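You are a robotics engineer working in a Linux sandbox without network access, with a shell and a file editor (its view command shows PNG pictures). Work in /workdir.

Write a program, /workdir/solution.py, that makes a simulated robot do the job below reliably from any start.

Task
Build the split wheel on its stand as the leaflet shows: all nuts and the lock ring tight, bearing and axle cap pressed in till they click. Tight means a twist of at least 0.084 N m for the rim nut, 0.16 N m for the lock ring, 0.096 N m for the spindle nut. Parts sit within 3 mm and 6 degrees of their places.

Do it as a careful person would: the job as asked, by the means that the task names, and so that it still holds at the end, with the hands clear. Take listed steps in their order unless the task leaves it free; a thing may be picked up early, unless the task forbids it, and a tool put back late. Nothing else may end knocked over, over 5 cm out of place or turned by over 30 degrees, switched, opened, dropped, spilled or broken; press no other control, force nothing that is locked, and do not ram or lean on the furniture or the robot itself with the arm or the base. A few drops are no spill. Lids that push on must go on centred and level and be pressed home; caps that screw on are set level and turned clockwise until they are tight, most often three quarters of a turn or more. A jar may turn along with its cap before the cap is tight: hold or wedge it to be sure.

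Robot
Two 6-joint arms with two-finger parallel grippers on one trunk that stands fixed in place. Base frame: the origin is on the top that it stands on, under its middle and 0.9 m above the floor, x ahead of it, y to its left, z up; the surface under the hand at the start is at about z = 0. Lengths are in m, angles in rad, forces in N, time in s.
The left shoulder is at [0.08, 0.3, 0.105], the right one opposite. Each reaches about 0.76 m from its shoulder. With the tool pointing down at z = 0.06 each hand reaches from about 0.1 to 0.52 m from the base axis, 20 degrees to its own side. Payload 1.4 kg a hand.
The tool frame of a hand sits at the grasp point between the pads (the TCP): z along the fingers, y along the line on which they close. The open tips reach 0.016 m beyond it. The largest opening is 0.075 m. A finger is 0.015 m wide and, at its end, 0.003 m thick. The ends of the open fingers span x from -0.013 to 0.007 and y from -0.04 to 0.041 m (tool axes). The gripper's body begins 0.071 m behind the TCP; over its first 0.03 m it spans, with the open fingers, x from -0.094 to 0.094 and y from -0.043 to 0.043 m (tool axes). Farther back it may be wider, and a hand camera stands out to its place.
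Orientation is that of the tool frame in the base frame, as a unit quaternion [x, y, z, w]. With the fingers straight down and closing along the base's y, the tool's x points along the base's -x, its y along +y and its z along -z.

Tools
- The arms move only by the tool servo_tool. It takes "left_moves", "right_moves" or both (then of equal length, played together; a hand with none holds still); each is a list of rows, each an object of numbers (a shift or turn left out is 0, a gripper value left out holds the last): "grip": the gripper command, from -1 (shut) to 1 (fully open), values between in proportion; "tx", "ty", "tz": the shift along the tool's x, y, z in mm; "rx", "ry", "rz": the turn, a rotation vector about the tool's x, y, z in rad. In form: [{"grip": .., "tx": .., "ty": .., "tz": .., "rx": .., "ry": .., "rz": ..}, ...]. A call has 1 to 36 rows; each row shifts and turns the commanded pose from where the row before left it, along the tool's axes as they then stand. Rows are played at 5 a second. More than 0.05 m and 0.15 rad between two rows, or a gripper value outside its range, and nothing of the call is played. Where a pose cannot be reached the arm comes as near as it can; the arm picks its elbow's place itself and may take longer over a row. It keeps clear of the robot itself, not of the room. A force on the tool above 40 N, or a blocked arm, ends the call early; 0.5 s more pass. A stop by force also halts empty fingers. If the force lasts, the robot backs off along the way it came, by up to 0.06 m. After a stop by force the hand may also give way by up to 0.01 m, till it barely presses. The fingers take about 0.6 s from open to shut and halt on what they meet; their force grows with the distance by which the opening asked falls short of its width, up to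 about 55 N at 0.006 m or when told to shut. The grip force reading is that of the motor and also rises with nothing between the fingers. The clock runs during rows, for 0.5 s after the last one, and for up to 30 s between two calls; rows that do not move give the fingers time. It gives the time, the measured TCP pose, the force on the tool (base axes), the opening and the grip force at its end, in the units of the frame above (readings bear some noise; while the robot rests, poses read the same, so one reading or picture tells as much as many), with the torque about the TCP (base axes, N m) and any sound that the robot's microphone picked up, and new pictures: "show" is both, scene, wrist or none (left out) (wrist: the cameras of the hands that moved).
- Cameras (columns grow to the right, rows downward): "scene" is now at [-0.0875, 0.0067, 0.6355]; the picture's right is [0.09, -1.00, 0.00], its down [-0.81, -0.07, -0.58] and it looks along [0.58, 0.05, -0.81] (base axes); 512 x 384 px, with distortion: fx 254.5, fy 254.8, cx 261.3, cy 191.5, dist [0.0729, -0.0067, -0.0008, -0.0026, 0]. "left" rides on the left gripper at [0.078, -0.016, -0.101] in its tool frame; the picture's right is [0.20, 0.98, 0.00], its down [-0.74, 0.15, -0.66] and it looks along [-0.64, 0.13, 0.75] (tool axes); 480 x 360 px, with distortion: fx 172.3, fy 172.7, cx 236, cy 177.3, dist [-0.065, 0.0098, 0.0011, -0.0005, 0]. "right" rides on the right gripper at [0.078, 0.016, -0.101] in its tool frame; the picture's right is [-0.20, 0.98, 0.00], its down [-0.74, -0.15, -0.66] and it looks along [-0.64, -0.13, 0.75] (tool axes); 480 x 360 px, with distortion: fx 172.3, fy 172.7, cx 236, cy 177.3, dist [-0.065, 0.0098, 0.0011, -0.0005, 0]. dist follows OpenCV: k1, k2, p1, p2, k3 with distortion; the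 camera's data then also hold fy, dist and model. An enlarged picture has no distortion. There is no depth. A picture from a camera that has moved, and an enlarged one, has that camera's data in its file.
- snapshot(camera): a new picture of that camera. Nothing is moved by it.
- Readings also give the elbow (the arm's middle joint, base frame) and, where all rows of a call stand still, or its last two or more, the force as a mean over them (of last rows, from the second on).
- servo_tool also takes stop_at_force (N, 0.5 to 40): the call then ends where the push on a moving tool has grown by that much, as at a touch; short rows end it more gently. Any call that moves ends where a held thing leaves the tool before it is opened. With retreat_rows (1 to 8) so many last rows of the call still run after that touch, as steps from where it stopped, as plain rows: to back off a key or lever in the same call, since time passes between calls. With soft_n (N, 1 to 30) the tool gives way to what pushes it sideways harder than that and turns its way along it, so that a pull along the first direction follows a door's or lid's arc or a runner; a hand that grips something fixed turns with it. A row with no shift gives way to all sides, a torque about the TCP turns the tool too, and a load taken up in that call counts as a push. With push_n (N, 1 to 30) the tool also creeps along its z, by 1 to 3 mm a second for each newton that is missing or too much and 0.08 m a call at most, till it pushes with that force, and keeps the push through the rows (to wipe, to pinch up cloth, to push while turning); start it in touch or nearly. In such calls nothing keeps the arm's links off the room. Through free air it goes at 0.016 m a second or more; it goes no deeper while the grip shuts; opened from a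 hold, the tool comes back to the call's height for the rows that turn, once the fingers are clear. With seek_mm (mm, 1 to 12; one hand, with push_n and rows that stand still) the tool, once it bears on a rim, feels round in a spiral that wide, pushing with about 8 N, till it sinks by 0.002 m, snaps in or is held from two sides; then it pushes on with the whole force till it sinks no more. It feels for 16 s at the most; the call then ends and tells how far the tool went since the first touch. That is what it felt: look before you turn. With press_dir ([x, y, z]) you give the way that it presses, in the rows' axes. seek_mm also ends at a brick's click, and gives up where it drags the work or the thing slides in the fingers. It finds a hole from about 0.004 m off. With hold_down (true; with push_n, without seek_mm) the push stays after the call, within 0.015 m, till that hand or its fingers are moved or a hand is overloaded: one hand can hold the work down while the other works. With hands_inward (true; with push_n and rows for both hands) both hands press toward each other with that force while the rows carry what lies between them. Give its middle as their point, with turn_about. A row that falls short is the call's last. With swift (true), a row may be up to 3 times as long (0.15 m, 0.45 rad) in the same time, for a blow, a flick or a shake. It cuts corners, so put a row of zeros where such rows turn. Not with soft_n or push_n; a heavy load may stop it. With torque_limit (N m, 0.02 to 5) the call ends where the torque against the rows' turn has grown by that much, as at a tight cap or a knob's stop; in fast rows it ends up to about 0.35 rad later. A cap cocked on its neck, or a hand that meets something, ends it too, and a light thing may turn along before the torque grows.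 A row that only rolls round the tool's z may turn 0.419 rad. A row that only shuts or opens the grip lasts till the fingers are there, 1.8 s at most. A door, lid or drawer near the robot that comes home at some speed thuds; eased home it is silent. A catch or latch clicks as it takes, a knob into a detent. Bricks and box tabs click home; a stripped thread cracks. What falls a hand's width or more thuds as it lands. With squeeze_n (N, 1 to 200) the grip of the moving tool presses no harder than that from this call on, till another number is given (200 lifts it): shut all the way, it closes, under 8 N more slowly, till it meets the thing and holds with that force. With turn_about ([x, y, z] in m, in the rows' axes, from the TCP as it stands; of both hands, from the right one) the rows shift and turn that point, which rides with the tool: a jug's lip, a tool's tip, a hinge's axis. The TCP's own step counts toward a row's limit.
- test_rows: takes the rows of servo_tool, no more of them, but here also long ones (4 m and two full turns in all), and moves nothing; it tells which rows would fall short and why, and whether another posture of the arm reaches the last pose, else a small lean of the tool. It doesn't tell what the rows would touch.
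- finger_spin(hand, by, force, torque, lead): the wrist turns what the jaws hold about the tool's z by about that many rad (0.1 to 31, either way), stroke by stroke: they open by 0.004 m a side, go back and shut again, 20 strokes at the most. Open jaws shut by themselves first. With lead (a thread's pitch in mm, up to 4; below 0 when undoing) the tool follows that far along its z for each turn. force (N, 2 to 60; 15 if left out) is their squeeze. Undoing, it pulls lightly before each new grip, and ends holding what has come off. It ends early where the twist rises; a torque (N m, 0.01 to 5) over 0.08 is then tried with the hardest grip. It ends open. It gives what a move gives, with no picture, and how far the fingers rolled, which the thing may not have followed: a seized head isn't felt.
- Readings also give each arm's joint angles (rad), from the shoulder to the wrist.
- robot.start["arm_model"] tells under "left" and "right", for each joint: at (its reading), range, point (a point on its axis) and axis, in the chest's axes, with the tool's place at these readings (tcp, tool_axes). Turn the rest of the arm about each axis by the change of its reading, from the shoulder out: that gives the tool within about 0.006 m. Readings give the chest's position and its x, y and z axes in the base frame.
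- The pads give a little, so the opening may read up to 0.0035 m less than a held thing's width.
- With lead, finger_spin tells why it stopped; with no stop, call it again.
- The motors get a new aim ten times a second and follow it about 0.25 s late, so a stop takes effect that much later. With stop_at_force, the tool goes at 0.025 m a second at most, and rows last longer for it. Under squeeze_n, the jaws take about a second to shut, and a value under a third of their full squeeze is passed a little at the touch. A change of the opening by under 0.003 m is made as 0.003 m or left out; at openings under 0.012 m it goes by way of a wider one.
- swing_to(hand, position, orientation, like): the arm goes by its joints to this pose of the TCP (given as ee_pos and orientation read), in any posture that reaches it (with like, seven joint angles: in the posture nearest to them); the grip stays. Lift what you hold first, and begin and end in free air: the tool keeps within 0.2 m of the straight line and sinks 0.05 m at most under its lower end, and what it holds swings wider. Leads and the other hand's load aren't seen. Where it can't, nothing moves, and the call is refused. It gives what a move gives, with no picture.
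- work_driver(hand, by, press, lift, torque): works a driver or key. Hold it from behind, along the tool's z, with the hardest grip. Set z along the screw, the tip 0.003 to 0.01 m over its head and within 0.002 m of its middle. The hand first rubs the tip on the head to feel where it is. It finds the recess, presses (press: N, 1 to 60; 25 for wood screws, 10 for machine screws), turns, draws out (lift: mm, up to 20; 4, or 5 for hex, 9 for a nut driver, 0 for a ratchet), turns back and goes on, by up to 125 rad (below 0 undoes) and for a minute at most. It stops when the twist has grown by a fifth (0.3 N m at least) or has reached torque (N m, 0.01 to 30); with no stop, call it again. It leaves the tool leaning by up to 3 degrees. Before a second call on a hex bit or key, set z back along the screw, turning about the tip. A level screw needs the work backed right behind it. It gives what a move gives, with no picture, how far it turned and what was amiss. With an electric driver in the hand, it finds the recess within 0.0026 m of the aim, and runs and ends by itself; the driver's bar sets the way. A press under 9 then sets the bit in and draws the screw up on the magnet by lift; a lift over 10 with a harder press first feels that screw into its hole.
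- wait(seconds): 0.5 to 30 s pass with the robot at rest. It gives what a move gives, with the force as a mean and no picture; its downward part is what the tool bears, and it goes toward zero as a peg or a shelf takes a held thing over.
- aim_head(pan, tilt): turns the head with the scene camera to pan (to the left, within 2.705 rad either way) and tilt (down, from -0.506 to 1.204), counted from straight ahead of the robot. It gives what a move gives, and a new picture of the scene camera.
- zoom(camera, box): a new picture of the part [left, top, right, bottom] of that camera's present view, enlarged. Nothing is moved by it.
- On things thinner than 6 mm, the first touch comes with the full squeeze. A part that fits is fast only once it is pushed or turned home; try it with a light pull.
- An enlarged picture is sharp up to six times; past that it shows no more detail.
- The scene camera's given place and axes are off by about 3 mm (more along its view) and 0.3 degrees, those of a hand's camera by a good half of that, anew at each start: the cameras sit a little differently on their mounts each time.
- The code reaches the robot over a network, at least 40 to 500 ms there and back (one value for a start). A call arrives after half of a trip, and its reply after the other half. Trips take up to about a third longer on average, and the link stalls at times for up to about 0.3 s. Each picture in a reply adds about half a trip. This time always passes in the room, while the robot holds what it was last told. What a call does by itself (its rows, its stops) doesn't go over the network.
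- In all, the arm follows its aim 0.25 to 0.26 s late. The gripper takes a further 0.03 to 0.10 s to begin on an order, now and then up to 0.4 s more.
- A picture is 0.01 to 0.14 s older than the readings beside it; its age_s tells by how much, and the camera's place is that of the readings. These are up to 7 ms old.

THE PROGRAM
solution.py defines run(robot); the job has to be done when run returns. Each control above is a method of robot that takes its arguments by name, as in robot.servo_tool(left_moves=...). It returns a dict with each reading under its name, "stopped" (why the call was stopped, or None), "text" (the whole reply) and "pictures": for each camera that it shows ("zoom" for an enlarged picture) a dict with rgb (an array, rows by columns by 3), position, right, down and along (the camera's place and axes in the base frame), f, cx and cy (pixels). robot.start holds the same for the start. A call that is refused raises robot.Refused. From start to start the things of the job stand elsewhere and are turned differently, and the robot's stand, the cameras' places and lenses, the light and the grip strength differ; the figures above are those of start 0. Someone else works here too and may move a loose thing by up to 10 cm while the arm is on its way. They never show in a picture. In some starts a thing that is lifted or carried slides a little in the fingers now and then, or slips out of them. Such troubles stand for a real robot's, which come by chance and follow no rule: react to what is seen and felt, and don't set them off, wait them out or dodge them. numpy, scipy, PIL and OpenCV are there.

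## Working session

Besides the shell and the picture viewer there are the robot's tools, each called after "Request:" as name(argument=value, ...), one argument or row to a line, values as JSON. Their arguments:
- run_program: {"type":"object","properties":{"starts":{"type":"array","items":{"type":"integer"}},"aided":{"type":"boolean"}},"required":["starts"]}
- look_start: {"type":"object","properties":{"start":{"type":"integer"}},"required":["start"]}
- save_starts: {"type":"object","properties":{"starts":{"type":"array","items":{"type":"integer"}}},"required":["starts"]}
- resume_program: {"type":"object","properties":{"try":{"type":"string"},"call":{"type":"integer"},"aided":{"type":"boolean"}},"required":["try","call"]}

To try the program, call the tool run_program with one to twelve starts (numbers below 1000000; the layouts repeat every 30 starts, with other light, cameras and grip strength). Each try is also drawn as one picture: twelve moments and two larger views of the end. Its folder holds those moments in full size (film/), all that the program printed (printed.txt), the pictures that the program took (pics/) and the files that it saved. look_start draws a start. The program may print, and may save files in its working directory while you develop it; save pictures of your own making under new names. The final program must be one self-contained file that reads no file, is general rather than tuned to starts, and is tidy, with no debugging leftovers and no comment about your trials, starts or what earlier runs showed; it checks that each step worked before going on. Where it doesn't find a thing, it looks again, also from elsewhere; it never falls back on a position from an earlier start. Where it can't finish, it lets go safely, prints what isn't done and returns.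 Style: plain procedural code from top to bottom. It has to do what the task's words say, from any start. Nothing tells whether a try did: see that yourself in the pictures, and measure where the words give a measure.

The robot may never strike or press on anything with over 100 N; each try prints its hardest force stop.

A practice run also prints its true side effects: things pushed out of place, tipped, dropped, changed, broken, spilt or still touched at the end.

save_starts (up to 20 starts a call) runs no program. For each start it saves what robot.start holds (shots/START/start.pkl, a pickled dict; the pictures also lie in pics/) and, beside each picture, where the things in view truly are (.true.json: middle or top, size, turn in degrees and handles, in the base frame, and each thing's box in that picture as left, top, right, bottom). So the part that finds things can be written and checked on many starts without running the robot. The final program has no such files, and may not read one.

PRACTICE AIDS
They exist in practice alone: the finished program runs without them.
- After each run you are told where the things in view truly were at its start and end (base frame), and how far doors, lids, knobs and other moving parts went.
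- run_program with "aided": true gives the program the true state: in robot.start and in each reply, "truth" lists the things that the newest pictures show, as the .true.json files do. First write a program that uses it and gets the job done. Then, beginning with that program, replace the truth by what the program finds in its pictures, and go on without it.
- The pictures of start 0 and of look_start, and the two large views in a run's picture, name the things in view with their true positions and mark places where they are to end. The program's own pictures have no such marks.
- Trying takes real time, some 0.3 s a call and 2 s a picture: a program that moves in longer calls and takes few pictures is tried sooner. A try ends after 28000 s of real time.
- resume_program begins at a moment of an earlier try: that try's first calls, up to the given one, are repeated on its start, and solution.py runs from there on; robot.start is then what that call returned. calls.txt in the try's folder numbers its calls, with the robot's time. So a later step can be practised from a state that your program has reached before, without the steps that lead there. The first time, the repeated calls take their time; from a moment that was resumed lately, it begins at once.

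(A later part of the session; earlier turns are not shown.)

Request:
run_program(
  starts=[0,1,2,3,4,5,6,7,8,9,10,11],
  aided=true,
)

```text
start 0: the program ran to its end; ended at 35 s after 28 calls; force stops 0; side effects: none; picture: runs/010_start0/film.png
truly, at the start (base frame, m): solid tyre middle [0.324, 0.294, 0.028], turned -90.0 degrees; outer rim middle [0.352, -0.178, 0.019], turned -90.0 degrees; rim washer middle [0.272, 0.422, 0.019], turned -90.0 degrees; rim washer middle [0.312, 0.422, 0.019], turned -90.0 degrees; rim washer middle [0.352, 0.422, 0.019], turned -90.0 degrees; disc spacer middle [0.244, -0.01, 0.013], turned -90.0 degrees; brake rotor middle [0.262, -0.279, 0.024], turned -90.0 degrees; spacer tube middle [0.24, -0.158, 0.028], turned -90.0 degrees; axle spacer middle [0.308, -0.07, 0.014], turned -90.0 degrees; wide washer middle [0.23, 0.176, 0.02], turned -90.0 degrees; rim nut middle [0.36, -0.018, 0.014], turned -90.0 degrees; rim nut middle [0.36, -0.062, 0.014], turned -90.0 degrees; rim nut middle [0.402, -0.018, 0.014], turned -90.0 degrees; rim nut middle [0.402, -0.062, 0.014], turned -90.0 degrees; lock ring middle [0.244, -0.08, 0.014], turned -90.0 degrees; hub bearing middle [0.308, -0.022, 0.013], turned -90.0 degrees
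truly, at the end (base frame, m): solid tyre middle [0.324, 0.294, 0.028], turned -90.0 degrees; outer rim middle [0.347, -0.17, 0.019], turned -90.0 degrees; rim washer middle [0.272, 0.422, 0.019], turned -90.0 degrees; rim washer middle [0.312, 0.422, 0.019], turned -90.0 degrees; rim washer middle [0.352, 0.422, 0.019], turned -90.0 degrees; disc spacer middle [0.244, -0.01, 0.013], turned -90.0 degrees; brake rotor middle [0.262, -0.279, 0.024], turned -90.0 degrees; spacer tube middle [0.24, -0.158, 0.028], turned -90.0 degrees; axle spacer middle [0.308, -0.07, 0.014], turned -90.0 degrees; wide washer middle [0.23, 0.176, 0.02], turned -90.0 degrees; rim nut middle [0.36, -0.018, 0.014], turned -90.0 degrees; rim nut middle [0.36, -0.062, 0.014], turned -90.0 degrees; rim nut middle [0.402, -0.018, 0.014], turned -90.0 degrees; rim nut middle [0.402, -0.062, 0.014], turned -90.0 degrees; lock ring middle [0.244, -0.08, 0.014], turned -90.0 degrees; hub bearing middle [0.308, -0.022, 0.013], turned -90.0 degrees
Traceback (most recent call last):
  File "solution.py", line 1329, in run
    for job in JOBS.get(S,[]): carry(world,*job)
                               ~~~~~^^^^^^^^^^^^
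  File "solution.py", line 1288, in carry
    log('PICK FAILED');assert arm.held is None
                              ^^^^^^^^^^^^^^^^
AssertionError

start 1: the program ran to its end; ended at 46 s after 33 calls; force stops 0; side effects: wheel rim is still touched; picture: runs/010_start1/film.png
truly, at the start (base frame, m): solid tyre middle [0.324, 0.294, 0.028], turned -90.0 degrees; outer rim middle [0.352, -0.178, 0.019], turned -90.0 degrees; rim washer middle [0.272, 0.422, 0.019], turned -90.0 degrees; rim washer middle [0.312, 0.422, 0.019], turned -90.0 degrees; rim washer middle [0.352, 0.422, 0.019], turned -90.0 degrees; disc spacer middle [0.244, -0.01, 0.013], turned -90.0 degrees; brake rotor middle [0.262, -0.279, 0.024], turned -90.0 degrees; spacer tube middle [0.24, -0.158, 0.028], turned -90.0 degrees; axle spacer middle [0.308, -0.07, 0.014], turned -90.0 degrees; wide washer middle [0.23, 0.176, 0.02], turned -90.0 degrees; rim nut middle [0.36, -0.018, 0.014], turned -90.0 degrees; rim nut middle [0.36, -0.062, 0.014], turned -90.0 degrees; rim nut middle [0.402, -0.018, 0.014], turned -90.0 degrees; rim nut middle [0.402, -0.062, 0.014], turned -90.0 degrees; lock ring middle [0.244, -0.08, 0.014], turned -90.0 degrees; hub bearing middle [0.308, -0.022, 0.013], turned -90.0 degrees
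truly, at the end (base frame, m): solid tyre middle [0.324, 0.294, 0.028], turned -90.0 degrees; outer rim middle [0.35, -0.174, 0.18], turned -91.0 degrees; rim washer middle [0.272, 0.422, 0.019], turned -90.0 degrees; rim washer middle [0.312, 0.422, 0.019], turned -90.0 degrees; rim washer middle [0.352, 0.422, 0.019], turned -90.0 degrees; disc spacer middle [0.244, -0.01, 0.013], turned -90.0 degrees; brake rotor middle [0.262, -0.279, 0.024], turned -90.0 degrees; spacer tube middle [0.24, -0.158, 0.028], turned -90.0 degrees; axle spacer middle [0.308, -0.07, 0.014], turned -90.0 degrees; wide washer middle [0.23, 0.176, 0.02], turned -90.0 degrees; rim nut middle [0.402, -0.018, 0.014], turned -90.0 degrees; lock ring middle [0.244, -0.08, 0.014], turned -90.0 degrees; hub bearing middle [0.308, -0.022, 0.013], turned -90.0 degrees; spindle nut middle [0.219, 0.114, 0.014], turned -90.0 degrees; axle cap middle [0.402, 0.186, 0.016], turned -90.0 degrees; wheel hub bearing middle [0.26, -0.56, 0.041], slid to 0.0 (shut 0.0, open 0.007)
truly, parts that move: wheel hub bearing slides from 0 (shut) to 7 (open) mm: 0 at the start, 0 to 0 on the way, 0 at the end
Traceback (most recent call last):
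  File "solution.py", line 1329, in run
    for job in JOBS.get(S,[]): carry(world,*job)
                               ~~~~~^^^^^^^^^^^^
  File "solution.py", line 1291, in carry
    assert travel(world,arm,raised(plan.goal,place.rise)@inverse(arm.grip)),'travel'
           ~~~~~~^^^^^^^^^^^^^^^^^^^^^^^^^^^^^^^^^^^^^^^^^^^^^^^^^^^^^^^^^^
AssertionError: travel

start 2: the program ran to its end; ended at 322 s after 186 calls; force stops 0; side effects: wheel base is still touched; picture: runs/010_start2/film.png
truly, at the start (base frame, m): solid tyre middle [0.324, 0.294, 0.028], turned -90.0 degrees; outer rim middle [0.352, -0.178, 0.019], turned -90.0 degrees; rim washer middle [0.272, 0.422, 0.019], turned -90.0 degrees; rim washer middle [0.312, 0.422, 0.019], turned -90.0 degrees; rim washer middle [0.352, 0.422, 0.019], turned -90.0 degrees; rim washer middle [0.392, 0.422, 0.019], turned -90.0 degrees; disc spacer middle [0.244, -0.01, 0.013], turned -90.0 degrees; brake rotor middle [0.262, -0.279, 0.024], turned -90.0 degrees; spacer tube middle [0.24, -0.158, 0.028], turned -90.0 degrees; axle spacer middle [0.308, -0.07, 0.014], turned -90.0 degrees; wide washer middle [0.23, 0.176, 0.02], turned -90.0 degrees; rim nut middle [0.36, -0.062, 0.014], turned -90.0 degrees; rim nut middle [0.402, -0.018, 0.014], turned -90.0 degrees; rim nut middle [0.402, -0.062, 0.014], turned -90.0 degrees; lock ring middle [0.244, -0.08, 0.014], turned -90.0 degrees; hub bearing middle [0.308, -0.022, 0.013], turned -90.0 degrees
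truly, at the end (base frame, m): solid tyre middle [0.324, 0.294, 0.028], turned -90.0 degrees; outer rim middle [0.352, -0.178, 0.019], turned -90.0 degrees; rim washer middle [0.272, 0.422, 0.019], turned -90.0 degrees; rim washer middle [0.312, 0.422, 0.019], turned -90.0 degrees; rim washer middle [0.352, 0.422, 0.019], turned -90.0 degrees; rim washer middle [0.392, 0.422, 0.019], turned -90.0 degrees; disc spacer middle [0.244, -0.01, 0.013], turned -90.0 degrees; brake rotor middle [0.262, -0.279, 0.024], turned -90.0 degrees; axle spacer middle [0.316, 0.093, 0.111], turned -66.0 degrees; wide washer middle [0.316, 0.093, 0.118], turned -89.0 degrees; rim nut middle [0.36, -0.018, 0.014], turned -90.0 degrees; rim nut middle [0.402, -0.018, 0.014], turned -90.0 degrees; rim nut middle [0.402, -0.062, 0.014], turned -90.0 degrees; lock ring middle [0.244, -0.08, 0.014], turned -90.0 degrees; hub bearing middle [0.316, 0.092, 0.102], turned -91.0 degrees; spindle nut middle [0.219, 0.114, 0.014], turned -90.0 degrees

start 3: the program ran to its end; ended at 232 s after 150 calls; force stops 0; side effects: wheel base is still touched; picture: runs/010_start3/film.png
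truly, at the start (base frame, m): solid tyre middle [0.324, 0.294, 0.028], turned -90.0 degrees; outer rim middle [0.352, -0.178, 0.019], turned -90.0 degrees; rim washer middle [0.272, 0.422, 0.019], turned -90.0 degrees; rim washer middle [0.312, 0.422, 0.019], turned -90.0 degrees; rim washer middle [0.352, 0.422, 0.019], turned -90.0 degrees; disc spacer middle [0.244, -0.01, 0.013], turned -90.0 degrees; brake rotor middle [0.262, -0.279, 0.024], turned -90.0 degrees; spacer tube middle [0.24, -0.158, 0.028], turned -90.0 degrees; axle spacer middle [0.308, -0.07, 0.014], turned -90.0 degrees; wide washer middle [0.23, 0.176, 0.02], turned -90.0 degrees; rim nut middle [0.36, -0.062, 0.014], turned -90.0 degrees; rim nut middle [0.402, -0.018, 0.014], turned -90.0 degrees; rim nut middle [0.402, -0.062, 0.014], turned -90.0 degrees; lock ring middle [0.244, -0.08, 0.014], turned -90.0 degrees; hub bearing middle [0.308, -0.022, 0.013], turned -90.0 degrees; spindle nut middle [0.219, 0.114, 0.014], turned -90.0 degrees
truly, at the end (base frame, m): solid tyre middle [0.324, 0.294, 0.028], turned -90.0 degrees; outer rim middle [0.352, -0.178, 0.019], turned -90.0 degrees; rim washer middle [0.272, 0.422, 0.019], turned -90.0 degrees; rim washer middle [0.312, 0.422, 0.019], turned -90.0 degrees; rim washer middle [0.352, 0.422, 0.019], turned -90.0 degrees; disc spacer middle [0.244, -0.01, 0.013], turned -90.0 degrees; brake rotor middle [0.262, -0.279, 0.024], turned -90.0 degrees; spacer tube middle [0.24, -0.158, 0.028], turned -90.0 degrees; axle spacer middle [0.317, 0.093, 0.111], turned -64.0 degrees; wide washer middle [0.317, 0.092, 0.118], turned -105.0 degrees; rim nut middle [0.36, -0.018, 0.014], turned -90.0 degrees; rim nut middle [0.402, -0.018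, 0.014], turned -90.0 degrees; rim nut middle [0.402, -0.062, 0.014], turned -90.0 degrees; lock ring middle [0.244, -0.08, 0.014], turned -90.0 degrees; hub bearing middle [0.316, 0.092, 0.102], turned -90.0 degrees; spindle nut middle [0.219, 0.114, 0.014], turned -90.0 degrees
ool(**{arm.name + "_moves": rows}, **options)
  File "solution.py", line 1139, in call
    r=f(**k);D.calls+=1;D.time=r.get('time',D.time);D.last=r
           ~~~~~~~~~~~~^^
Refused: row 1 steps farther than a row can; nothing moved

start 4: the program ran to its end; ended at 328 s after 163 calls; force stops 0; side effects: none; picture: runs/010_start4/film.png
truly, at the start (base frame, m): solid tyre middle [0.324, 0.294, 0.028], turned -90.0 degrees; outer rim middle [0.352, -0.178, 0.019], turned -90.0 degrees; rim washer middle [0.272, 0.422, 0.019], turned -90.0 degrees; rim washer middle [0.312, 0.422, 0.019], turned -90.0 degrees; rim washer middle [0.352, 0.422, 0.019], turned -90.0 degrees; rim washer middle [0.392, 0.422, 0.019], turned -90.0 degrees; disc spacer middle [0.244, -0.01, 0.013], turned -90.0 degrees; brake rotor middle [0.262, -0.279, 0.024], turned -90.0 degrees; spacer tube middle [0.24, -0.158, 0.028], turned -90.0 degrees; axle spacer middle [0.308, -0.07, 0.014], turned -90.0 degrees; wide washer middle [0.23, 0.176, 0.02], turned -90.0 degrees; rim nut middle [0.36, -0.062, 0.014], turned -90.0 degrees; rim nut middle [0.402, -0.018, 0.014], turned -90.0 degrees; rim nut middle [0.402, -0.062, 0.014], turned -90.0 degrees; lock ring middle [0.244, -0.08, 0.014], turned -90.0 degrees; hub bearing middle [0.308, -0.022, 0.013], turned -90.0 degrees
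truly, at the end (base frame, m): solid tyre middle [0.324, 0.294, 0.028], turned -90.0 degrees; outer rim middle [0.314, 0.092, 0.069], turned -91.0 degrees; rim washer middle [0.272, 0.422, 0.019], turned -90.0 degrees; rim washer middle [0.312, 0.422, 0.019], turned -90.0 degrees; rim washer middle [0.352, 0.422, 0.019], turned -90.0 degrees; rim washer middle [0.392, 0.422, 0.019], turned -90.0 degrees; brake rotor middle [0.314, 0.092, 0.091], turned -60.0 degrees; spacer tube middle [0.24, -0.158, 0.028], turned -90.0 degrees; axle spacer middle [0.308, -0.07, 0.014], turned -90.0 degrees; wide washer middle [0.23, 0.176, 0.02], turned -90.0 degrees; rim nut middle [0.36, -0.062, 0.014], turned -90.0 degrees; rim nut middle [0.402, -0.018, 0.014], turned -90.0 degrees; rim nut middle [0.402, -0.062, 0.014], turned -90.0 degrees; lock ring middle [0.314, 0.092, 0.1], turned 8.0 degrees; hub bearing middle [0.308, -0.022, 0.013], turned -90.0 degrees; spindle nut middle [0.219, 0.114, 0.014], turned -90.0 degrees

start 5: the program ran to its end; ended at 244 s after 135 calls; force stops 0; side effects: none; picture: runs/010_start5/film.png
truly, at the start (base frame, m): solid tyre middle [0.324, 0.294, 0.028], turned -90.0 degrees; outer rim middle [0.352, -0.178, 0.019], turned -90.0 degrees; rim washer middle [0.272, 0.422, 0.019], turned -90.0 degrees; rim washer middle [0.312, 0.422, 0.019], turned -90.0 degrees; rim washer middle [0.352, 0.422, 0.019], turned -90.0 degrees; disc spacer middle [0.244, -0.01, 0.013], turned -90.0 degrees; brake rotor middle [0.262, -0.279, 0.024], turned -90.0 degrees; spacer tube middle [0.24, -0.158, 0.028], turned -90.0 degrees; axle spacer middle [0.308, -0.07, 0.014], turned -90.0 degrees; wide washer middle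 [0.23, 0.176, 0.02], turned -90.0 degrees; rim nut middle [0.36, -0.062, 0.014], turned -90.0 degrees; rim nut middle [0.402, -0.018, 0.014], turned -90.0 degrees; rim nut middle [0.402, -0.062, 0.014], turned -90.0 degrees; lock ring middle [0.244, -0.08, 0.014], turned -90.0 degrees; hub bearing middle [0.308, -0.022, 0.013], turned -90.0 degrees; spindle nut middle [0.219, 0.114, 0.014], turned -90.0 degrees
truly, at the end (base frame, m): solid tyre middle [0.314, 0.093, 0.047], turned -121.0 degrees; outer rim middle [0.313, 0.093, 0.069], turned -90.0 degrees; rim washer middle [0.272, 0.422, 0.019], turned -90.0 degrees; rim washer middle [0.312, 0.422, 0.019], turned -90.0 degrees; rim washer middle [0.352, 0.422, 0.019], turned -90.0 degrees; brake rotor middle [0.314, 0.092, 0.091], turned -45.0 degrees; spacer tube middle [0.24, -0.158, 0.028], turned -90.0 degrees; axle spacer middle [0.308, -0.07, 0.014], turned -90.0 degrees; wide washer middle [0.23, 0.176, 0.02], turned -90.0 degrees; rim nut middle [0.402, -0.018, 0.014], turned -90.0 degrees; lock ring middle [0.241, -0.082, 0.014], turned -103.0 degrees; hub bearing middle [0.308, -0.022, 0.013], turned -90.0 degrees; spindle nut middle [0.219, 0.114, 0.014], turned -90.0 degrees; axle cap middle [0.402, 0.186, 0.016], turned -90.0 degrees; wheel kit board middle [0.314, 0.054, 0.013], turned -90.0 degrees; wheel hub bearing middle [0.26, -0.56, 0.041], slid to 0.0 (shut 0.0, open 0.007)
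truly, parts that move: wheel hub bearing slides from 0 (shut) to 7 (open) mm: 0 at the start, 0 to 0 on the way, 0 at the end
Traceback (most recent call last):
  File "solution.py", line 1329, in run
    for job in JOBS.get(S,[]): carry(world,*job)
                               ~~~~~^^^^^^^^^^^^
  File "solution.py", line 1288, in carry
    log('PICK FAILED');assert arm.held is None
                              ^^^^^^^^^^^^^^^^
AssertionError

start 6: the program ran to its end; ended at 295 s after 179 calls; force stops 0; side effects: none; picture: runs/010_start6/film.png
truly, at the start (base frame, m): solid tyre middle [0.324, 0.294, 0.028], turned -90.0 degrees; outer rim middle [0.352, -0.178, 0.019], turned -90.0 degrees; rim washer middle [0.272, 0.422, 0.019], turned -90.0 degrees; rim washer middle [0.312, 0.422, 0.019], turned -90.0 degrees; rim washer middle [0.352, 0.422, 0.019], turned -90.0 degrees; rim washer middle [0.392, 0.422, 0.019], turned -90.0 degrees; disc spacer middle [0.244, -0.01, 0.013], turned -90.0 degrees; brake rotor middle [0.262, -0.279, 0.024], turned -90.0 degrees; spacer tube middle [0.24, -0.158, 0.028], turned -90.0 degrees; axle spacer middle [0.308, -0.07, 0.014], turned -90.0 degrees; wide washer middle [0.23, 0.176, 0.02], turned -90.0 degrees; rim nut middle [0.36, -0.018, 0.014], turned -90.0 degrees; rim nut middle [0.36, -0.062, 0.014], turned -90.0 degrees; rim nut middle [0.402, -0.018, 0.014], turned -90.0 degrees; rim nut middle [0.402, -0.062, 0.014], turned -90.0 degrees; lock ring middle [0.244, -0.08, 0.014], turned -90.0 degrees
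truly, at the end (base frame, m): solid tyre middle [0.314, 0.092, 0.047], turned -150.0 degrees; outer rim middle [0.314, 0.093, 0.069], turned -90.0 degrees; rim washer middle [0.34, 0.139, 0.069], turned -116.0 degrees; rim washer middle [0.278, 0.127, 0.069], turned -75.0 degrees; rim washer middle [0.278, 0.057, 0.069], turned -162.0 degrees; rim washer middle [0.337, 0.066, 0.069], turned -107.0 degrees; disc spacer middle [0.244, -0.01, 0.013], turned -90.0 degrees; brake rotor middle [0.262, -0.279, 0.024], turned -90.0 degrees; spacer tube middle [0.24, -0.158, 0.028], turned -90.0 degrees; axle spacer middle [0.308, -0.07, 0.014], turned -90.0 degrees; wide washer middle [0.23, 0.176, 0.02], turned -90.0 degrees; rim nut middle [0.36, -0.018, 0.014], turned -90.0 degrees; rim nut middle [0.402, -0.018, 0.014], turned -90.0 degrees; rim nut middle [0.402, -0.062, 0.014], turned -90.0 degrees; lock ring middle [0.244, -0.08, 0.014], turned -90.0 degrees; hub bearing middle [0.308, -0.022, 0.013], turned -90.0 degrees

start 7: the program ran to its end; ended at 182 s after 104 calls; force stops 0; side effects: none; picture: runs/010_start7/film.png
truly, at the start (base frame, m): solid tyre middle [0.324, 0.294, 0.028], turned -90.0 degrees; outer rim middle [0.352, -0.178, 0.019], turned -90.0 degrees; rim washer middle [0.272, 0.422, 0.019], turned -90.0 degrees; rim washer middle [0.312, 0.422, 0.019], turned -90.0 degrees; rim washer middle [0.352, 0.422, 0.019], turned -90.0 degrees; rim washer middle [0.392, 0.422, 0.019], turned -90.0 degrees; disc spacer middle [0.244, -0.01, 0.013], turned -90.0 degrees; brake rotor middle [0.262, -0.279, 0.024], turned -90.0 degrees; spacer tube middle [0.24, -0.158, 0.028], turned -90.0 degrees; axle spacer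 middle [0.308, -0.07, 0.014], turned -90.0 degrees; wide washer middle [0.23, 0.176, 0.02], turned -90.0 degrees; rim nut middle [0.36, -0.018, 0.014], turned -90.0 degrees; rim nut middle [0.36, -0.062, 0.014], turned -90.0 degrees; rim nut middle [0.402, -0.018, 0.014], turned -90.0 degrees; rim nut middle [0.402, -0.062, 0.014], turned -90.0 degrees; lock ring middle [0.244, -0.08, 0.014], turned -90.0 degrees
truly, at the end (base frame, m): solid tyre middle [0.324, 0.294, 0.028], turned -90.0 degrees; outer rim middle [0.352, -0.178, 0.019], turned -90.0 degrees; rim washer middle [0.272, 0.422, 0.019], turned -90.0 degrees; rim washer middle [0.312, 0.422, 0.019], turned -90.0 degrees; rim washer middle [0.352, 0.422, 0.019], turned -90.0 degrees; rim washer middle [0.392, 0.422, 0.019], turned -90.0 degrees; disc spacer middle [0.262, 0.003, 0.031], turned -56.0 degrees; brake rotor middle [0.262, -0.279, 0.024], turned -90.0 degrees; spacer tube middle [0.24, -0.158, 0.028], turned -90.0 degrees; wide washer middle [0.23, 0.176, 0.02], turned -90.0 degrees; rim nut middle [0.402, -0.018, 0.014], turned -90.0 degrees; rim nut middle [0.402, -0.062, 0.014], turned -90.0 degrees; lock ring middle [0.244, -0.08, 0.014], turned -90.0 degrees; hub bearing middle [0.308, -0.022, 0.013], turned -90.0 degrees; spindle nut middle [0.219, 0.114, 0.014], turned -90.0 degrees; axle cap middle [0.314, 0.092, 0.135], turned -135.0 degrees
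ion.py", line 1329, in run
    for job in JOBS.get(S,[]): carry(world,*job)
                               ~~~~~^^^^^^^^^^^^
  File "solution.py", line 1285, in carry
    t=time.process_time();plan=plan_carry(world,part,place,world.arms[:1]);arm=plan.arm
                                                                               ^^^^^^^^
AttributeError: 'NoneType' object has no attribute 'arm'

start 8: the program ran to its end; ended at 27 s after 19 calls; force stops 0; side effects: none; picture: runs/010_start8/film.png
truly, at the start (base frame, m): solid tyre middle [0.324, 0.294, 0.028], turned -90.0 degrees; outer rim middle [0.352, -0.178, 0.019], turned -90.0 degrees; rim washer middle [0.272, 0.422, 0.019], turned -90.0 degrees; rim washer middle [0.312, 0.422, 0.019], turned -90.0 degrees; rim washer middle [0.352, 0.422, 0.019], turned -90.0 degrees; disc spacer middle [0.244, -0.01, 0.013], turned -90.0 degrees; brake rotor middle [0.262, -0.279, 0.024], turned -90.0 degrees; spacer tube middle [0.24, -0.158, 0.028], turned -90.0 degrees; axle spacer middle [0.308, -0.07, 0.014], turned -90.0 degrees; wide washer middle [0.23, 0.176, 0.02], turned -90.0 degrees; rim nut middle [0.36, -0.062, 0.014], turned -90.0 degrees; rim nut middle [0.402, -0.018, 0.014], turned -90.0 degrees; rim nut middle [0.402, -0.062, 0.014], turned -90.0 degrees; lock ring middle [0.244, -0.08, 0.014], turned -90.0 degrees; hub bearing middle [0.308, -0.022, 0.013], turned -90.0 degrees; spindle nut middle [0.219, 0.114, 0.014], turned -90.0 degrees
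truly, at the end (base frame, m): solid tyre middle [0.324, 0.294, 0.028], turned -90.0 degrees; outer rim middle [0.352, -0.178, 0.019], turned -90.0 degrees; rim washer middle [0.272, 0.422, 0.019], turned -90.0 degrees; rim washer middle [0.312, 0.422, 0.019], turned -90.0 degrees; rim washer middle [0.352, 0.422, 0.019], turned -90.0 degrees; disc spacer middle [0.244, -0.01, 0.013], turned -90.0 degrees; brake rotor middle [0.262, -0.279, 0.024], turned -90.0 degrees; spacer tube middle [0.24, -0.158, 0.028], turned -90.0 degrees; axle spacer middle [0.308, -0.07, 0.014], turned -90.0 degrees; wide washer middle [0.23, 0.176, 0.02], turned -90.0 degrees; rim nut middle [0.36, -0.018, 0.014], turned -90.0 degrees; rim nut middle [0.36, -0.062, 0.014], turned -90.0 degrees; rim nut middle [0.402, -0.018, 0.014], turned -90.0 degrees; lock ring middle [0.244, -0.08, 0.014], turned -90.0 degrees; hub bearing middle [0.308, -0.022, 0.013], turned -90.0 degrees; spindle nut middle [0.219, 0.114, 0.014], turned -90.0 degrees

start 9: the program ran to its end; ended at 19 s after 19 calls; force stops 0; side effects: none; picture: runs/010_start9/film.png
truly, at the start (base frame, m): solid tyre middle [0.324, 0.294, 0.028], turned -90.0 degrees; outer rim middle [0.352, -0.178, 0.019], turned -90.0 degrees; rim washer middle [0.272, 0.422, 0.019], turned -90.0 degrees; rim washer middle [0.312, 0.422, 0.019], turned -90.0 degrees; rim washer middle [0.352, 0.422, 0.019], turned -90.0 degrees; rim washer middle [0.392, 0.422, 0.019], turned -90.0 degrees; disc spacer middle [0.244, -0.01, 0.013], turned -90.0 degrees; brake rotor middle [0.262, -0.279, 0.024], turned -90.0 degrees; spacer tube middle [0.24, -0.158, 0.028], turned -90.0 degrees; axle spacer middle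 [0.308, -0.07, 0.014], turned -90.0 degrees; wide washer middle [0.23, 0.176, 0.02], turned -90.0 degrees; rim nut middle [0.36, -0.018, 0.014], turned -90.0 degrees; rim nut middle [0.36, -0.062, 0.014], turned -90.0 degrees; rim nut middle [0.402, -0.018, 0.014], turned -90.0 degrees; rim nut middle [0.402, -0.062, 0.014], turned -90.0 degrees; lock ring middle [0.244, -0.08, 0.014], turned -90.0 degrees
truly, at the end (base frame, m): solid tyre middle [0.324, 0.294, 0.028], turned -90.0 degrees; outer rim middle [0.352, -0.178, 0.019], turned -90.0 degrees; rim washer middle [0.272, 0.422, 0.019], turned -90.0 degrees; rim washer middle [0.312, 0.422, 0.019], turned -90.0 degrees; rim washer middle [0.352, 0.422, 0.019], turned -90.0 degrees; rim washer middle [0.392, 0.422, 0.019], turned -90.0 degrees; disc spacer middle [0.244, -0.01, 0.013], turned -90.0 degrees; brake rotor middle [0.262, -0.279, 0.024], turned -90.0 degrees; spacer tube middle [0.24, -0.158, 0.028], turned -90.0 degrees; axle spacer middle [0.308, -0.07, 0.014], turned -90.0 degrees; wide washer middle [0.23, 0.176, 0.02], turned -90.0 degrees; rim nut middle [0.36, -0.018, 0.014], turned -90.0 degrees; rim nut middle [0.36, -0.062, 0.014], turned -90.0 degrees; rim nut middle [0.402, -0.018, 0.014], turned -90.0 degrees; rim nut middle [0.402, -0.062, 0.014], turned -90.0 degrees; lock ring middle [0.244, -0.08, 0.014], turned -90.0 degrees

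start 10: the program ran to its end; ended at 22 s after 19 calls; force stops 0; side effects: none; picture: runs/010_start10/film.png
truly, at the start (base frame, m): solid tyre middle [0.324, 0.294, 0.028], turned -90.0 degrees; outer rim middle [0.352, -0.178, 0.019], turned -90.0 degrees; rim washer middle [0.272, 0.422, 0.019], turned -90.0 degrees; rim washer middle [0.312, 0.422, 0.019], turned -90.0 degrees; rim washer middle [0.352, 0.422, 0.019], turned -90.0 degrees; rim washer middle [0.392, 0.422, 0.019], turned -90.0 degrees; disc spacer middle [0.244, -0.01, 0.013], turned -90.0 degrees; brake rotor middle [0.262, -0.279, 0.024], turned -90.0 degrees; spacer tube middle [0.24, -0.158, 0.028], turned -90.0 degrees; wide washer middle [0.23, 0.176, 0.02], turned -90.0 degrees; rim nut middle [0.36, -0.018, 0.014], turned -90.0 degrees; rim nut middle [0.36, -0.062, 0.014], turned -90.0 degrees; rim nut middle [0.402, -0.018, 0.014], turned -90.0 degrees; rim nut middle [0.402, -0.062, 0.014], turned -90.0 degrees; lock ring middle [0.244, -0.08, 0.014], turned -90.0 degrees; hub bearing middle [0.308, -0.022, 0.013], turned -90.0 degrees
truly, at the end (base frame, m): solid tyre middle [0.324, 0.294, 0.028], turned -90.0 degrees; outer rim middle [0.352, -0.178, 0.019], turned -90.0 degrees; rim washer middle [0.272, 0.422, 0.019], turned -90.0 degrees; rim washer middle [0.312, 0.422, 0.019], turned -90.0 degrees; rim washer middle [0.352, 0.422, 0.019], turned -90.0 degrees; rim washer middle [0.392, 0.422, 0.019], turned -90.0 degrees; disc spacer middle [0.244, -0.01, 0.013], turned -90.0 degrees; brake rotor middle [0.262, -0.279, 0.024], turned -90.0 degrees; spacer tube middle [0.24, -0.158, 0.028], turned -90.0 degrees; axle spacer middle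 [0.308, -0.07, 0.014], turned -90.0 degrees; wide washer middle [0.23, 0.176, 0.02], turned -90.0 degrees; rim nut middle [0.36, -0.018, 0.014], turned -90.0 degrees; rim nut middle [0.36, -0.062, 0.014], turned -90.0 degrees; rim nut middle [0.402, -0.018, 0.014], turned -90.0 degrees; rim nut middle [0.402, -0.062, 0.014], turned -90.0 degrees; lock ring middle [0.244, -0.08, 0.014], turned -90.0 degrees

start 11: the program ran to its end; ended at 24 s after 19 calls; force stops 0; side effects: none; picture: runs/010_start11/film.png
truly, at the start (base frame, m): solid tyre middle [0.324, 0.294, 0.028], turned -90.0 degrees; outer rim middle [0.352, -0.178, 0.019], turned -90.0 degrees; rim washer middle [0.272, 0.422, 0.019], turned -90.0 degrees; rim washer middle [0.312, 0.422, 0.019], turned -90.0 degrees; rim washer middle [0.352, 0.422, 0.019], turned -90.0 degrees; disc spacer middle [0.244, -0.01, 0.013], turned -90.0 degrees; brake rotor middle [0.262, -0.279, 0.024], turned -90.0 degrees; spacer tube middle [0.24, -0.158, 0.028], turned -90.0 degrees; axle spacer middle [0.308, -0.07, 0.014], turned -90.0 degrees; wide washer middle [0.23, 0.176, 0.02], turned -90.0 degrees; rim nut middle [0.36, -0.018, 0.014], turned -90.0 degrees; rim nut middle [0.36, -0.062, 0.014], turned -90.0 degrees; rim nut middle [0.402, -0.018, 0.014], turned -90.0 degrees; rim nut middle [0.402, -0.062, 0.014], turned -90.0 degrees; lock ring middle [0.244, -0.08, 0.014], turned -90.0 degrees; hub bearing middle [0.308, -0.022, 0.013], turned -90.0 degrees
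truly, at the end (base frame, m): solid tyre middle [0.324, 0.294, 0.028], turned -90.0 degrees; outer rim middle [0.352, -0.178, 0.019], turned -90.0 degrees; rim washer middle [0.272, 0.422, 0.019], turned -90.0 degrees; rim washer middle [0.312, 0.422, 0.019], turned -90.0 degrees; rim washer middle [0.352, 0.422, 0.019], turned -90.0 degrees; disc spacer middle [0.244, -0.01, 0.013], turned -90.0 degrees; brake rotor middle [0.262, -0.279, 0.024], turned -90.0 degrees; spacer tube middle [0.24, -0.158, 0.028], turned -90.0 degrees; axle spacer middle [0.308, -0.07, 0.014], turned -90.0 degrees; wide washer middle [0.23, 0.176, 0.02], turned -90.0 degrees; rim nut middle [0.36, -0.018, 0.014], turned -90.0 degrees; rim nut middle [0.36, -0.062, 0.014], turned -90.0 degrees; rim nut middle [0.402, -0.018, 0.014], turned -90.0 degrees; rim nut middle [0.402, -0.062, 0.014], turned -90.0 degrees; lock ring middle [0.244, -0.08, 0.014], turned -90.0 degrees; hub bearing middle [0.308, -0.022, 0.013], turned -90.0 degrees
```

```bash
cd /workdir && for s in 0 1; do echo == $s; awk '$1>=19' runs/010_start$s/log.txt | cut -c1-220 | grep -v "^  File\|^    *[~^]" | head -32; done
```

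```text
== 0
  19   19.9 look m=0.82 n=943 dtool [-0.82 1.9 -1.0 0.69 0.05 -0.13] wheel -0.1 0.5s
  19   19.9 CHECKPOINT outer rim
  19   19.9 PLAN outer rim left 2.1604806995269596 28.0 0.4s
  20   26.5   > servo_tool l 21  F [-1.5 3.4 -1.2] Tq [0.00 -0.04 0.04] w 60.1 gf 0.1 z 64.6 q5,7 [0.93 0.22]  
  20   26.5 travel left [347.7 -173.7 59.4] miss [-0.27 -1.4 3.6 -0.35 -0.42 -0.10]  0.5s
  21   26.5 look m=0.73 n=464 dtool [-1.6 -0.53 -2.2 0.52 -0.25 -0.08] wheel -0.1 | outer rim m=0.73 n=403 d [-0.01 -1.5 0.00 0.00 0.00 0.32] 0.3s
  22   28.3   > servo_tool l 4  F [-1.9 3.1 -0.70] Tq [-0.01 -0.02 0.00] w 60.1 gf 0.1 z 58.3 q5,7 [0.89 0.23]  
  22   28.3 move [1.3 -2.4 -8.2 -0.88 -0.17 -0.02] miss [-0.04 0.18 -1.7 -0.09 0.13 -0.09] lag [-0.30 -1.3 1.9] 
  23   28.3 look m=0.71 n=469 dtool [-0.16 -0.42 0.03 0.03 -0.08 -0.03] wheel -0.1 | outer rim m=0.70 n=413 d [-0.06 0.01 0.00 0.00 0.00 0.12] 0.2s
  24   30.3   > servo_tool l 5  F [0.80 -0.20 1.0] Tq [-0.01 0.02 -0.04] w 60.1 gf 0.1 z 48.2 q5,7 [0.84 0.23]  
  24   30.3 move [0.07 0.62 -10.7 -0.13 0.21 -0.06] miss [0.30 1.0 -0.60 -0.09 0.32 -0.07] lag [0.03 -0.27 1.3] 
  25   30.3 look m=0.73 n=460 dtool [0.41 0.12 -0.18 0.02 0.08 0.06] wheel -0.1 | outer rim m=0.73 n=407 d [-0.03 -0.09 0.09 0.00 0.00 0.06] 0.2s
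  26   32.2   > servo_tool l 1 {'squeeze_n': 200} F [0.40 -0.90 0.70] Tq [0.12 0.02 -0.05] w 44.9 gf 55.0 z 48.2 q5,7 [0.83 0.23]  
  27   34.8   > servo_tool l 8  F [0.10 -0.50 -0.20] Tq [0.01 0.02 0.03] w 0.0 gf 42.4 z 74.4 q5,7 [0.93 0.22] stopped in row 8 (left hand): the held thing left the tool; the commanded pose is now the measured one stoppe
  27   34.8 move [0.00 0.00 28.0 0.00 0.00 0.00] miss [0.25 1.5 1.8 0.14 0.09 0.17] lag [0.00 0.00 0.00] STOPPED
  28   34.8 look m=0.76 n=41 dtool [0.88 0.55 -0.09 0.01 -0.07 0.06] wheel -0.1 | held m=0.16 n=392 d [-1.2 2.4 -0.43 3.1 -1.4 1.6] 0.2s
  28   34.8 look m=0.74 n=39 dtool [0.87 0.55 -0.09 0.01 -0.07 0.06] wheel -0.1 | held m=0.16 n=364 d [13.4 0.85 5.8 7.0 -14.9 -2.5] 0.2s
  28   34.8 PICK FAILED
  28   34.8 Traceback (most recent call last):
    for job in JOBS.get(S,[]): carry(world,*job)
    log('PICK FAILED');assert arm.held is None
AssertionError
  28   34.8 CHECKPOINT end
== 1
  19   20.5 look m=0.88 n=937 dtool [-1.3 5.1 -0.29 0.76 -0.13 -0.10] wheel -0.0 0.5s
  19   20.5 CHECKPOINT outer rim
  19   20.5 PLAN outer rim left 2.160165742484489 28.0 0.4s
  20   27.2   > servo_tool l 21  F [1.0 -2.2 1.3] Tq [0.01 0.01 0.00] w 60.1 gf 0.1 z 67.1 q5,7 [0.92 0.23]  
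  20   27.2 travel left [347.7 -173.7 59.4] miss [-0.09 -0.58 3.1 -0.46 -0.38 -0.14]  0.8s
  21   27.2 look m=0.82 n=466 dtool [0.01 -0.66 -1.9 0.42 -0.11 0.05] wheel -0.0 | outer rim m=0.83 n=405 d [-0.12 -0.97 0.06 0.00 0.00 0.33] 0.3s
  22   29.1   > servo_tool l 4  F [0.50 -1.0 0.80] Tq [0.00 0.00 0.00] w 60.1 gf 0.1 z 58.6 q5,7 [0.85 0.23]  
  22   29.1 move [-0.21 -0.89 -8.9 -0.88 -0.27 -0.19] miss [-0.15 -0.73 -0.25 -0.29 -0.00 -0.09] lag [-0.30 -1.2 3.1] 
  23   29.1 look m=0.83 n=470 dtool [0.29 -0.19 0.26 0.03 -0.04 0.06] wheel -0.0 | outer rim m=0.85 n=414 d [0.04 -0.04 0.04 0.00 0.00 -0.07] 0.3s
  24   31.1   > servo_tool l 4  F [0.80 -0.40 -0.20] Tq [-0.01 0.01 -0.01] w 60.1 gf 0.1 z 50.6 q5,7 [0.79 0.22]  
  24   31.1 move [-0.40 -0.58 -9.5 -0.32 0.04 -0.14] miss [-0.02 -0.83 -1.4 0.22 0.22 0.12] lag [-0.32 -2.1 1.7] 
  25   31.1 look m=0.87 n=465 dtool [0.00 -0.22 0.08 0.02 -0.01 0.02] wheel -0.0 | outer rim m=0.89 n=410 d [0.03 0.02 0.04 0.00 0.00 0.01] 0.3s
  26   34.2   > servo_tool l 10  F [-0.20 -0.90 0.40] Tq [-0.02 -0.02 0.00] w 60.1 gf 0.0 z 51.0 q5,7 [0.80 0.23]  
  26   34.2 move [0.01 -0.59 -1.4 0.20 0.23 0.10] miss [1.7 2.4 -1.7 0.41 0.29 -0.19] lag [1.5 0.31 -0.18] 
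  27   34.2 look m=0.86 n=463 dtool [-1.2 -0.65 0.11 0.02 -0.01 -0.10] wheel -0.0 | outer rim m=0.88 n=406 d [0.04 0.22 -0.06 0.00 0.00 0.05] 0.2s
  28   37.1   > servo_tool l 9  F [-0.30 -0.10 0.00] Tq [0.02 0.01 -0.01] w 60.1 gf 0.0 z 53.2 q5,7 [0.81 0.22]  
  28   37.1 move [3.0 3.3 -1.9 0.39 0.30 -0.09] miss [-1.1 1.2 -4.1 0.46 -0.02 0.27] lag [0.37 1.4 -4.4] 
  29   37.1 look m=0.83 n=468 dtool [0.12 0.12 0.19 0.00 0.03 0.02] wheel -0.0 | outer rim m=0.85 n=413 d [-0.08 -0.12 -0.02 0.00 0.00 0.05] 0.2s
  30   39.1   > servo_tool l 1 {'squeeze_n': 200} F [0.30 0.30 0.90] Tq [-0.10 0.11 -0.02] w 44.9 gf 56.2 z 52.9 q5,7 [0.81 0.22]  
  31   41.5   > servo_tool l 8  F [-0.40 0.40 -3.6] Tq [0.00 -0.02 0.03] w 44.9 gf 55.8 z 67.0 q5,7 [0.96 0.22]  
  31   41.5 move [0.00 0.00 28.0 0.00 0.00 0.00] miss [2.7 -5.6 13.2 -2.2 -1.4 -0.18] lag [4.0 -4.9 13.7] 
  32   41.5 look m=0.62 n=40 dtool [-0.28 0.36 -0.64 0.01 0.00 -0.09] wheel -0.0 | held m=0.81 n=432 d [0.01 0.30 0.00 0.01 -1.1 0.12] 0.2s
  32   41.5 grip [3.0 0.30 3.0 -0.56 -0.94 -0.39] true [([348, -171, 32], 2, -90.0)] [348.2 -171.7 23.0]
  33   46.0   > servo_tool l 35  F [0.00 0.30 -3.1] Tq [-0.01 0.04 -0.01] w 44.9 gf 55.9 z 217.2 q5,7 [1.2 0.21]  left hand out of reach, approached as far as the arm can: row 14 (row 14: the arm can't take that pose fro
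  33   46.0 travel left [310.9 95.0 173.6] miss [-35.4 265.8 -29.5 10.1 6.1 0.19] FAILED 0.7s
  33   46.0 Traceback (most recent call last):
    for job in JOBS.get(S,[]): carry(world,*job)
    assert travel(world,arm,raised(plan.goal,place.rise)@inverse(arm.grip)),'travel'
AssertionError: travel
  33   46.0 CHECKPOINT end
```

```bash
cd /workdir && for s in 0 1 2 3 4 5 6 7 8 9 10 11; do ls -l --time-style=full-iso runs/010_start$s/cp0019.pkl runs/010_start$s/log.txt runs/010_start$s/tips0002.pkl | awk '{printf "%s ",substr($7,1,8)}'; echo; done; grep "^  33" -A0 runs/010_start1/log.txt | head -1 | cut -c150-700; awk '$1>=19' runs/010_start4/log.txt | grep -E "PLAN|LINED|SINK|FEEL|RESULT|STROKE|CURVE|regrip|SCREWED|grip|release|STOPPED|FAILED" | cut -c1-200
```

```text
17:20:31 17:21:39 17:19:35 
17:19:50 17:21:29 17:18:51 
17:19:57 17:57:01 17:18:52 
17:21:19 17:48:13 17:20:24 
17:20:46 17:51:19 17:19:37 
17:19:56 17:39:22 17:18:52 
17:21:20 17:45:44 17:20:23 
17:20:03 17:38:41 17:18:52 
17:20:50 17:20:50 17:19:39 
17:21:11 17:21:11 17:20:21 
17:20:41 17:20:41 17:19:38 
17:21:25 17:21:25 17:20:24 
as far as the arm can: row 14 (row 14: the arm can't take that pose from this posture; short by 0.024 m and 0.035 rad)
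  19   25.1 PLAN outer rim left 2.163082127108609 28.0 0.4s
  28   42.6 grip [-0.72 0.11 1.7 -0.02 -0.25 -0.11] true [([348, -172, 36], 2, -90.0)] [348.0 -172.5 25.8]
  32   54.4 LINED outer rim True calls 3 [-0.11 0.26 -0.12 0.29 -0.07 0.07]
  37   62.1 LINED outer rim True calls 5 [-0.57 -0.24 1.3 -0.21 -0.01 -0.23]
  39   64.9 SINK outer rim True to 42.3 [0.18 0.68 36.6 -0.23 -0.01 -0.25]
  42   68.4 LINED outer rim True calls 3 [-0.19 0.49 0.06 -0.22 0.19 0.09]
  44   71.2 SINK outer rim True to 20.4 [0.14 0.01 16.1 -0.01 0.01 0.17]
  46   74.5 SINK outer rim True to 1.5 [-0.20 -0.57 0.38 -0.01 -0.06 0.08]
  46   74.5 at release [-0.20 -0.57 0.38 -0.01 -0.06 0.08]
  49   80.5 RESULT outer rim True [-0.04 -0.55 -0.60 0.10 0.16 0.31] [([314, 92, 69], 0, -90.0)]
  49   80.5 PLAN disc spacer left 2.0690475617726176 10.0 0.8s
  58   97.5 grip [-0.19 0.33 -0.08 -0.31 -0.89 -0.05] true [([244, -7, 34], 1, -89.0)] [245.0 -8.3 29.3]
  62  108.5 LINED disc spacer True calls 3 [-0.61 1.1 -0.84 0.16 0.05 0.00]
  65  113.4 LINED disc spacer True calls 3 [0.79 0.06 2.4 -0.03 -0.53 -0.00]
  67  116.5 SINK disc spacer True to 23.3 [0.33 0.27 21.1 -0.74 -0.17 0.00]
  69  120.3 SINK disc spacer True to 1.5 [0.34 -0.29 -0.21 -0.58 -0.39 -0.00]
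  69  120.3 at release [0.34 -0.29 -0.21 -0.58 -0.39 -0.00]
  72  126.0 RESULT disc spacer True [-0.21 0.40 -0.33 -0.79 -0.44 0.23] [([314, 93, 82], 0, -59.0)]
  72  126.0 PLAN brake rotor left 3.1083441703334738 42.0 0.2s
  81  143.0 grip [-0.02 -0.10 -0.81 -0.04 0.22 -0.25] true [([258, -273, 37], 2, -89.0)] [258.2 -273.4 33.1]
  85  155.8 LINED brake rotor True calls 3 [-0.68 -0.95 -1.3 -0.19 0.21 0.00]
  90  164.7 LINED brake rotor True calls 5 [0.19 -0.71 1.4 -0.06 -0.03 0.00]
  92  168.2 SINK brake rotor True to 15.3 [0.06 0.08 10.2 -0.52 0.16 0.00]
  94  171.8 SINK brake rotor True to 1.5 [0.36 0.42 0.08 -0.27 -0.39 -0.00]
  94  171.8 at release [0.36 0.42 0.08 -0.27 -0.39 -0.00]
  97  177.6 RESULT brake rotor True [0.52 0.26 -0.69 0.39 0.29 0.19] [([315, 92, 91], 0, -59.0)]
  97  177.6 PLAN lock ring left 4.474797102174596 10.0 0.5s
 106  194.0 grip [-0.87 -0.03 -0.68 -0.84 0.04 -5.8] true [([244, -79, 35], 0, -90.0)] [243.6 -79.2 31.0]
 113  213.7 LINED lock ring True calls 5 [0.66 0.63 0.96 0.20 0.04 -0.00]
 116  218.7 LINED lock ring True calls 3 [-0.11 0.10 1.8 0.01 -0.01 -0.00]
 118  221.8 SINK lock ring True to 6.3 [-0.30 -0.37 3.6 0.14 -0.21 -0.00]
 118  221.8 STROKE 0 left 3.64 nut [-0.30 -0.37 3.6 -0.09 -0.28 104.6] [([314, 92, 103], 0, 9.0)] hub []
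 121  232.7 regrip True [0.50 0.60 0.11 0.31 0.08 0.20]
 122  235.7 STROKE 1 left 2.84 nut [-0.02 -0.03 2.8 0.44 0.06 -64.3] [([314, 92, 103], 0, -171.0)] hub []
 125  243.2 regrip True [0.94 1.1 -0.87 0.29 0.03 0.08]
 126  246.4 STROKE 2 left 2.31 nut [-0.00 0.01 2.3 0.39 0.08 -64.4] [([314, 92, 102], 0, 11.0)] hub []
 129  256.4 regrip True [0.74 0.63 1.4 0.56 -0.26 -0.02]
 130  259.6 STROKE 3 left 1.88 nut [-0.02 -0.04 1.9 0.27 0.03 -64.9] [([314, 92, 102], 0, -168.0)] hub []
 133  267.0 regrip True [-0.01 0.13 1.3 0.65 0.09 0.36]
 134  269.8 STROKE 4 left 1.36 nut [0.01 0.02 1.4 0.25 0.06 -66.9] [([314, 92, 101], 0, 12.0)] hub []
 137  280.1 regrip True [1.6 0.69 1.3 0.41 -0.13 -0.02]
 139  282.6 regrip True [-0.71 0.16 -1.2 0.06 0.06 -0.09]
 140  285.4 STROKE 5 left 0.77 nut [0.05 0.11 0.77 0.45 0.12 -57.7] [([314, 92, 101], 0, -167.0)] hub []
 141  287.3 CURVE 15 Tz 0.05 lag -0.8 w 45.5
 142  289.2 CURVE 30 Tz 0.07 lag -0.7 w 45.5
 143  291.1 CURVE 45 Tz 0.07 lag -0.5 w 45.5
 144  293.0 CURVE 60 Tz 0.05 lag -0.6 w 45.5
 145  294.8 CURVE 75 Tz 0.07 lag -0.6 w 45.5
 146  296.8 CURVE 90 Tz 0.03 lag -0.7 w 45.5
 147  298.6 CURVE 105 Tz 0.07 lag -0.5 w 45.5
 148  300.5 CURVE 120 Tz 0.02 lag -0.6 w 45.5
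 149  302.4 CURVE 135 Tz 0.04 lag -0.8 w 45.5
 150  304.3 CURVE 150 Tz 0.05 lag -0.6 w 45.5
 151  306.2 CURVE 165 Tz 0.13 lag -1.2 w 45.5
 152  308.1 CURVE 180 Tz 0.32 lag -1.7 w 45.5
 154  312.2 regrip True [0.80 0.16 1.7 0.20 0.18 0.44]
 156  314.8 regrip True [-0.13 -0.14 -1.4 -0.08 0.11 -0.10]
 157  317.6 STROKE 6 left 0.17 nut [0.10 0.17 0.17 0.42 0.08 -69.9] [([314, 92, 100], 0, 15.0)] hub []
 158  319.4 CURVE 15 Tz 1.18 lag -7.2 w 45.8
 160  321.5 regrip True [-2.0 -0.25 -0.68 0.12 0.04 -0.45]
 162  323.8 regrip True [-0.73 0.20 -0.66 -0.25 -0.01 -0.12]
 162  323.8 SCREWED [0.02 0.04 0.33 0.17 -0.48 91.4] 1.18 [([314, 92, 100], 0, 8.0)] hub []
```

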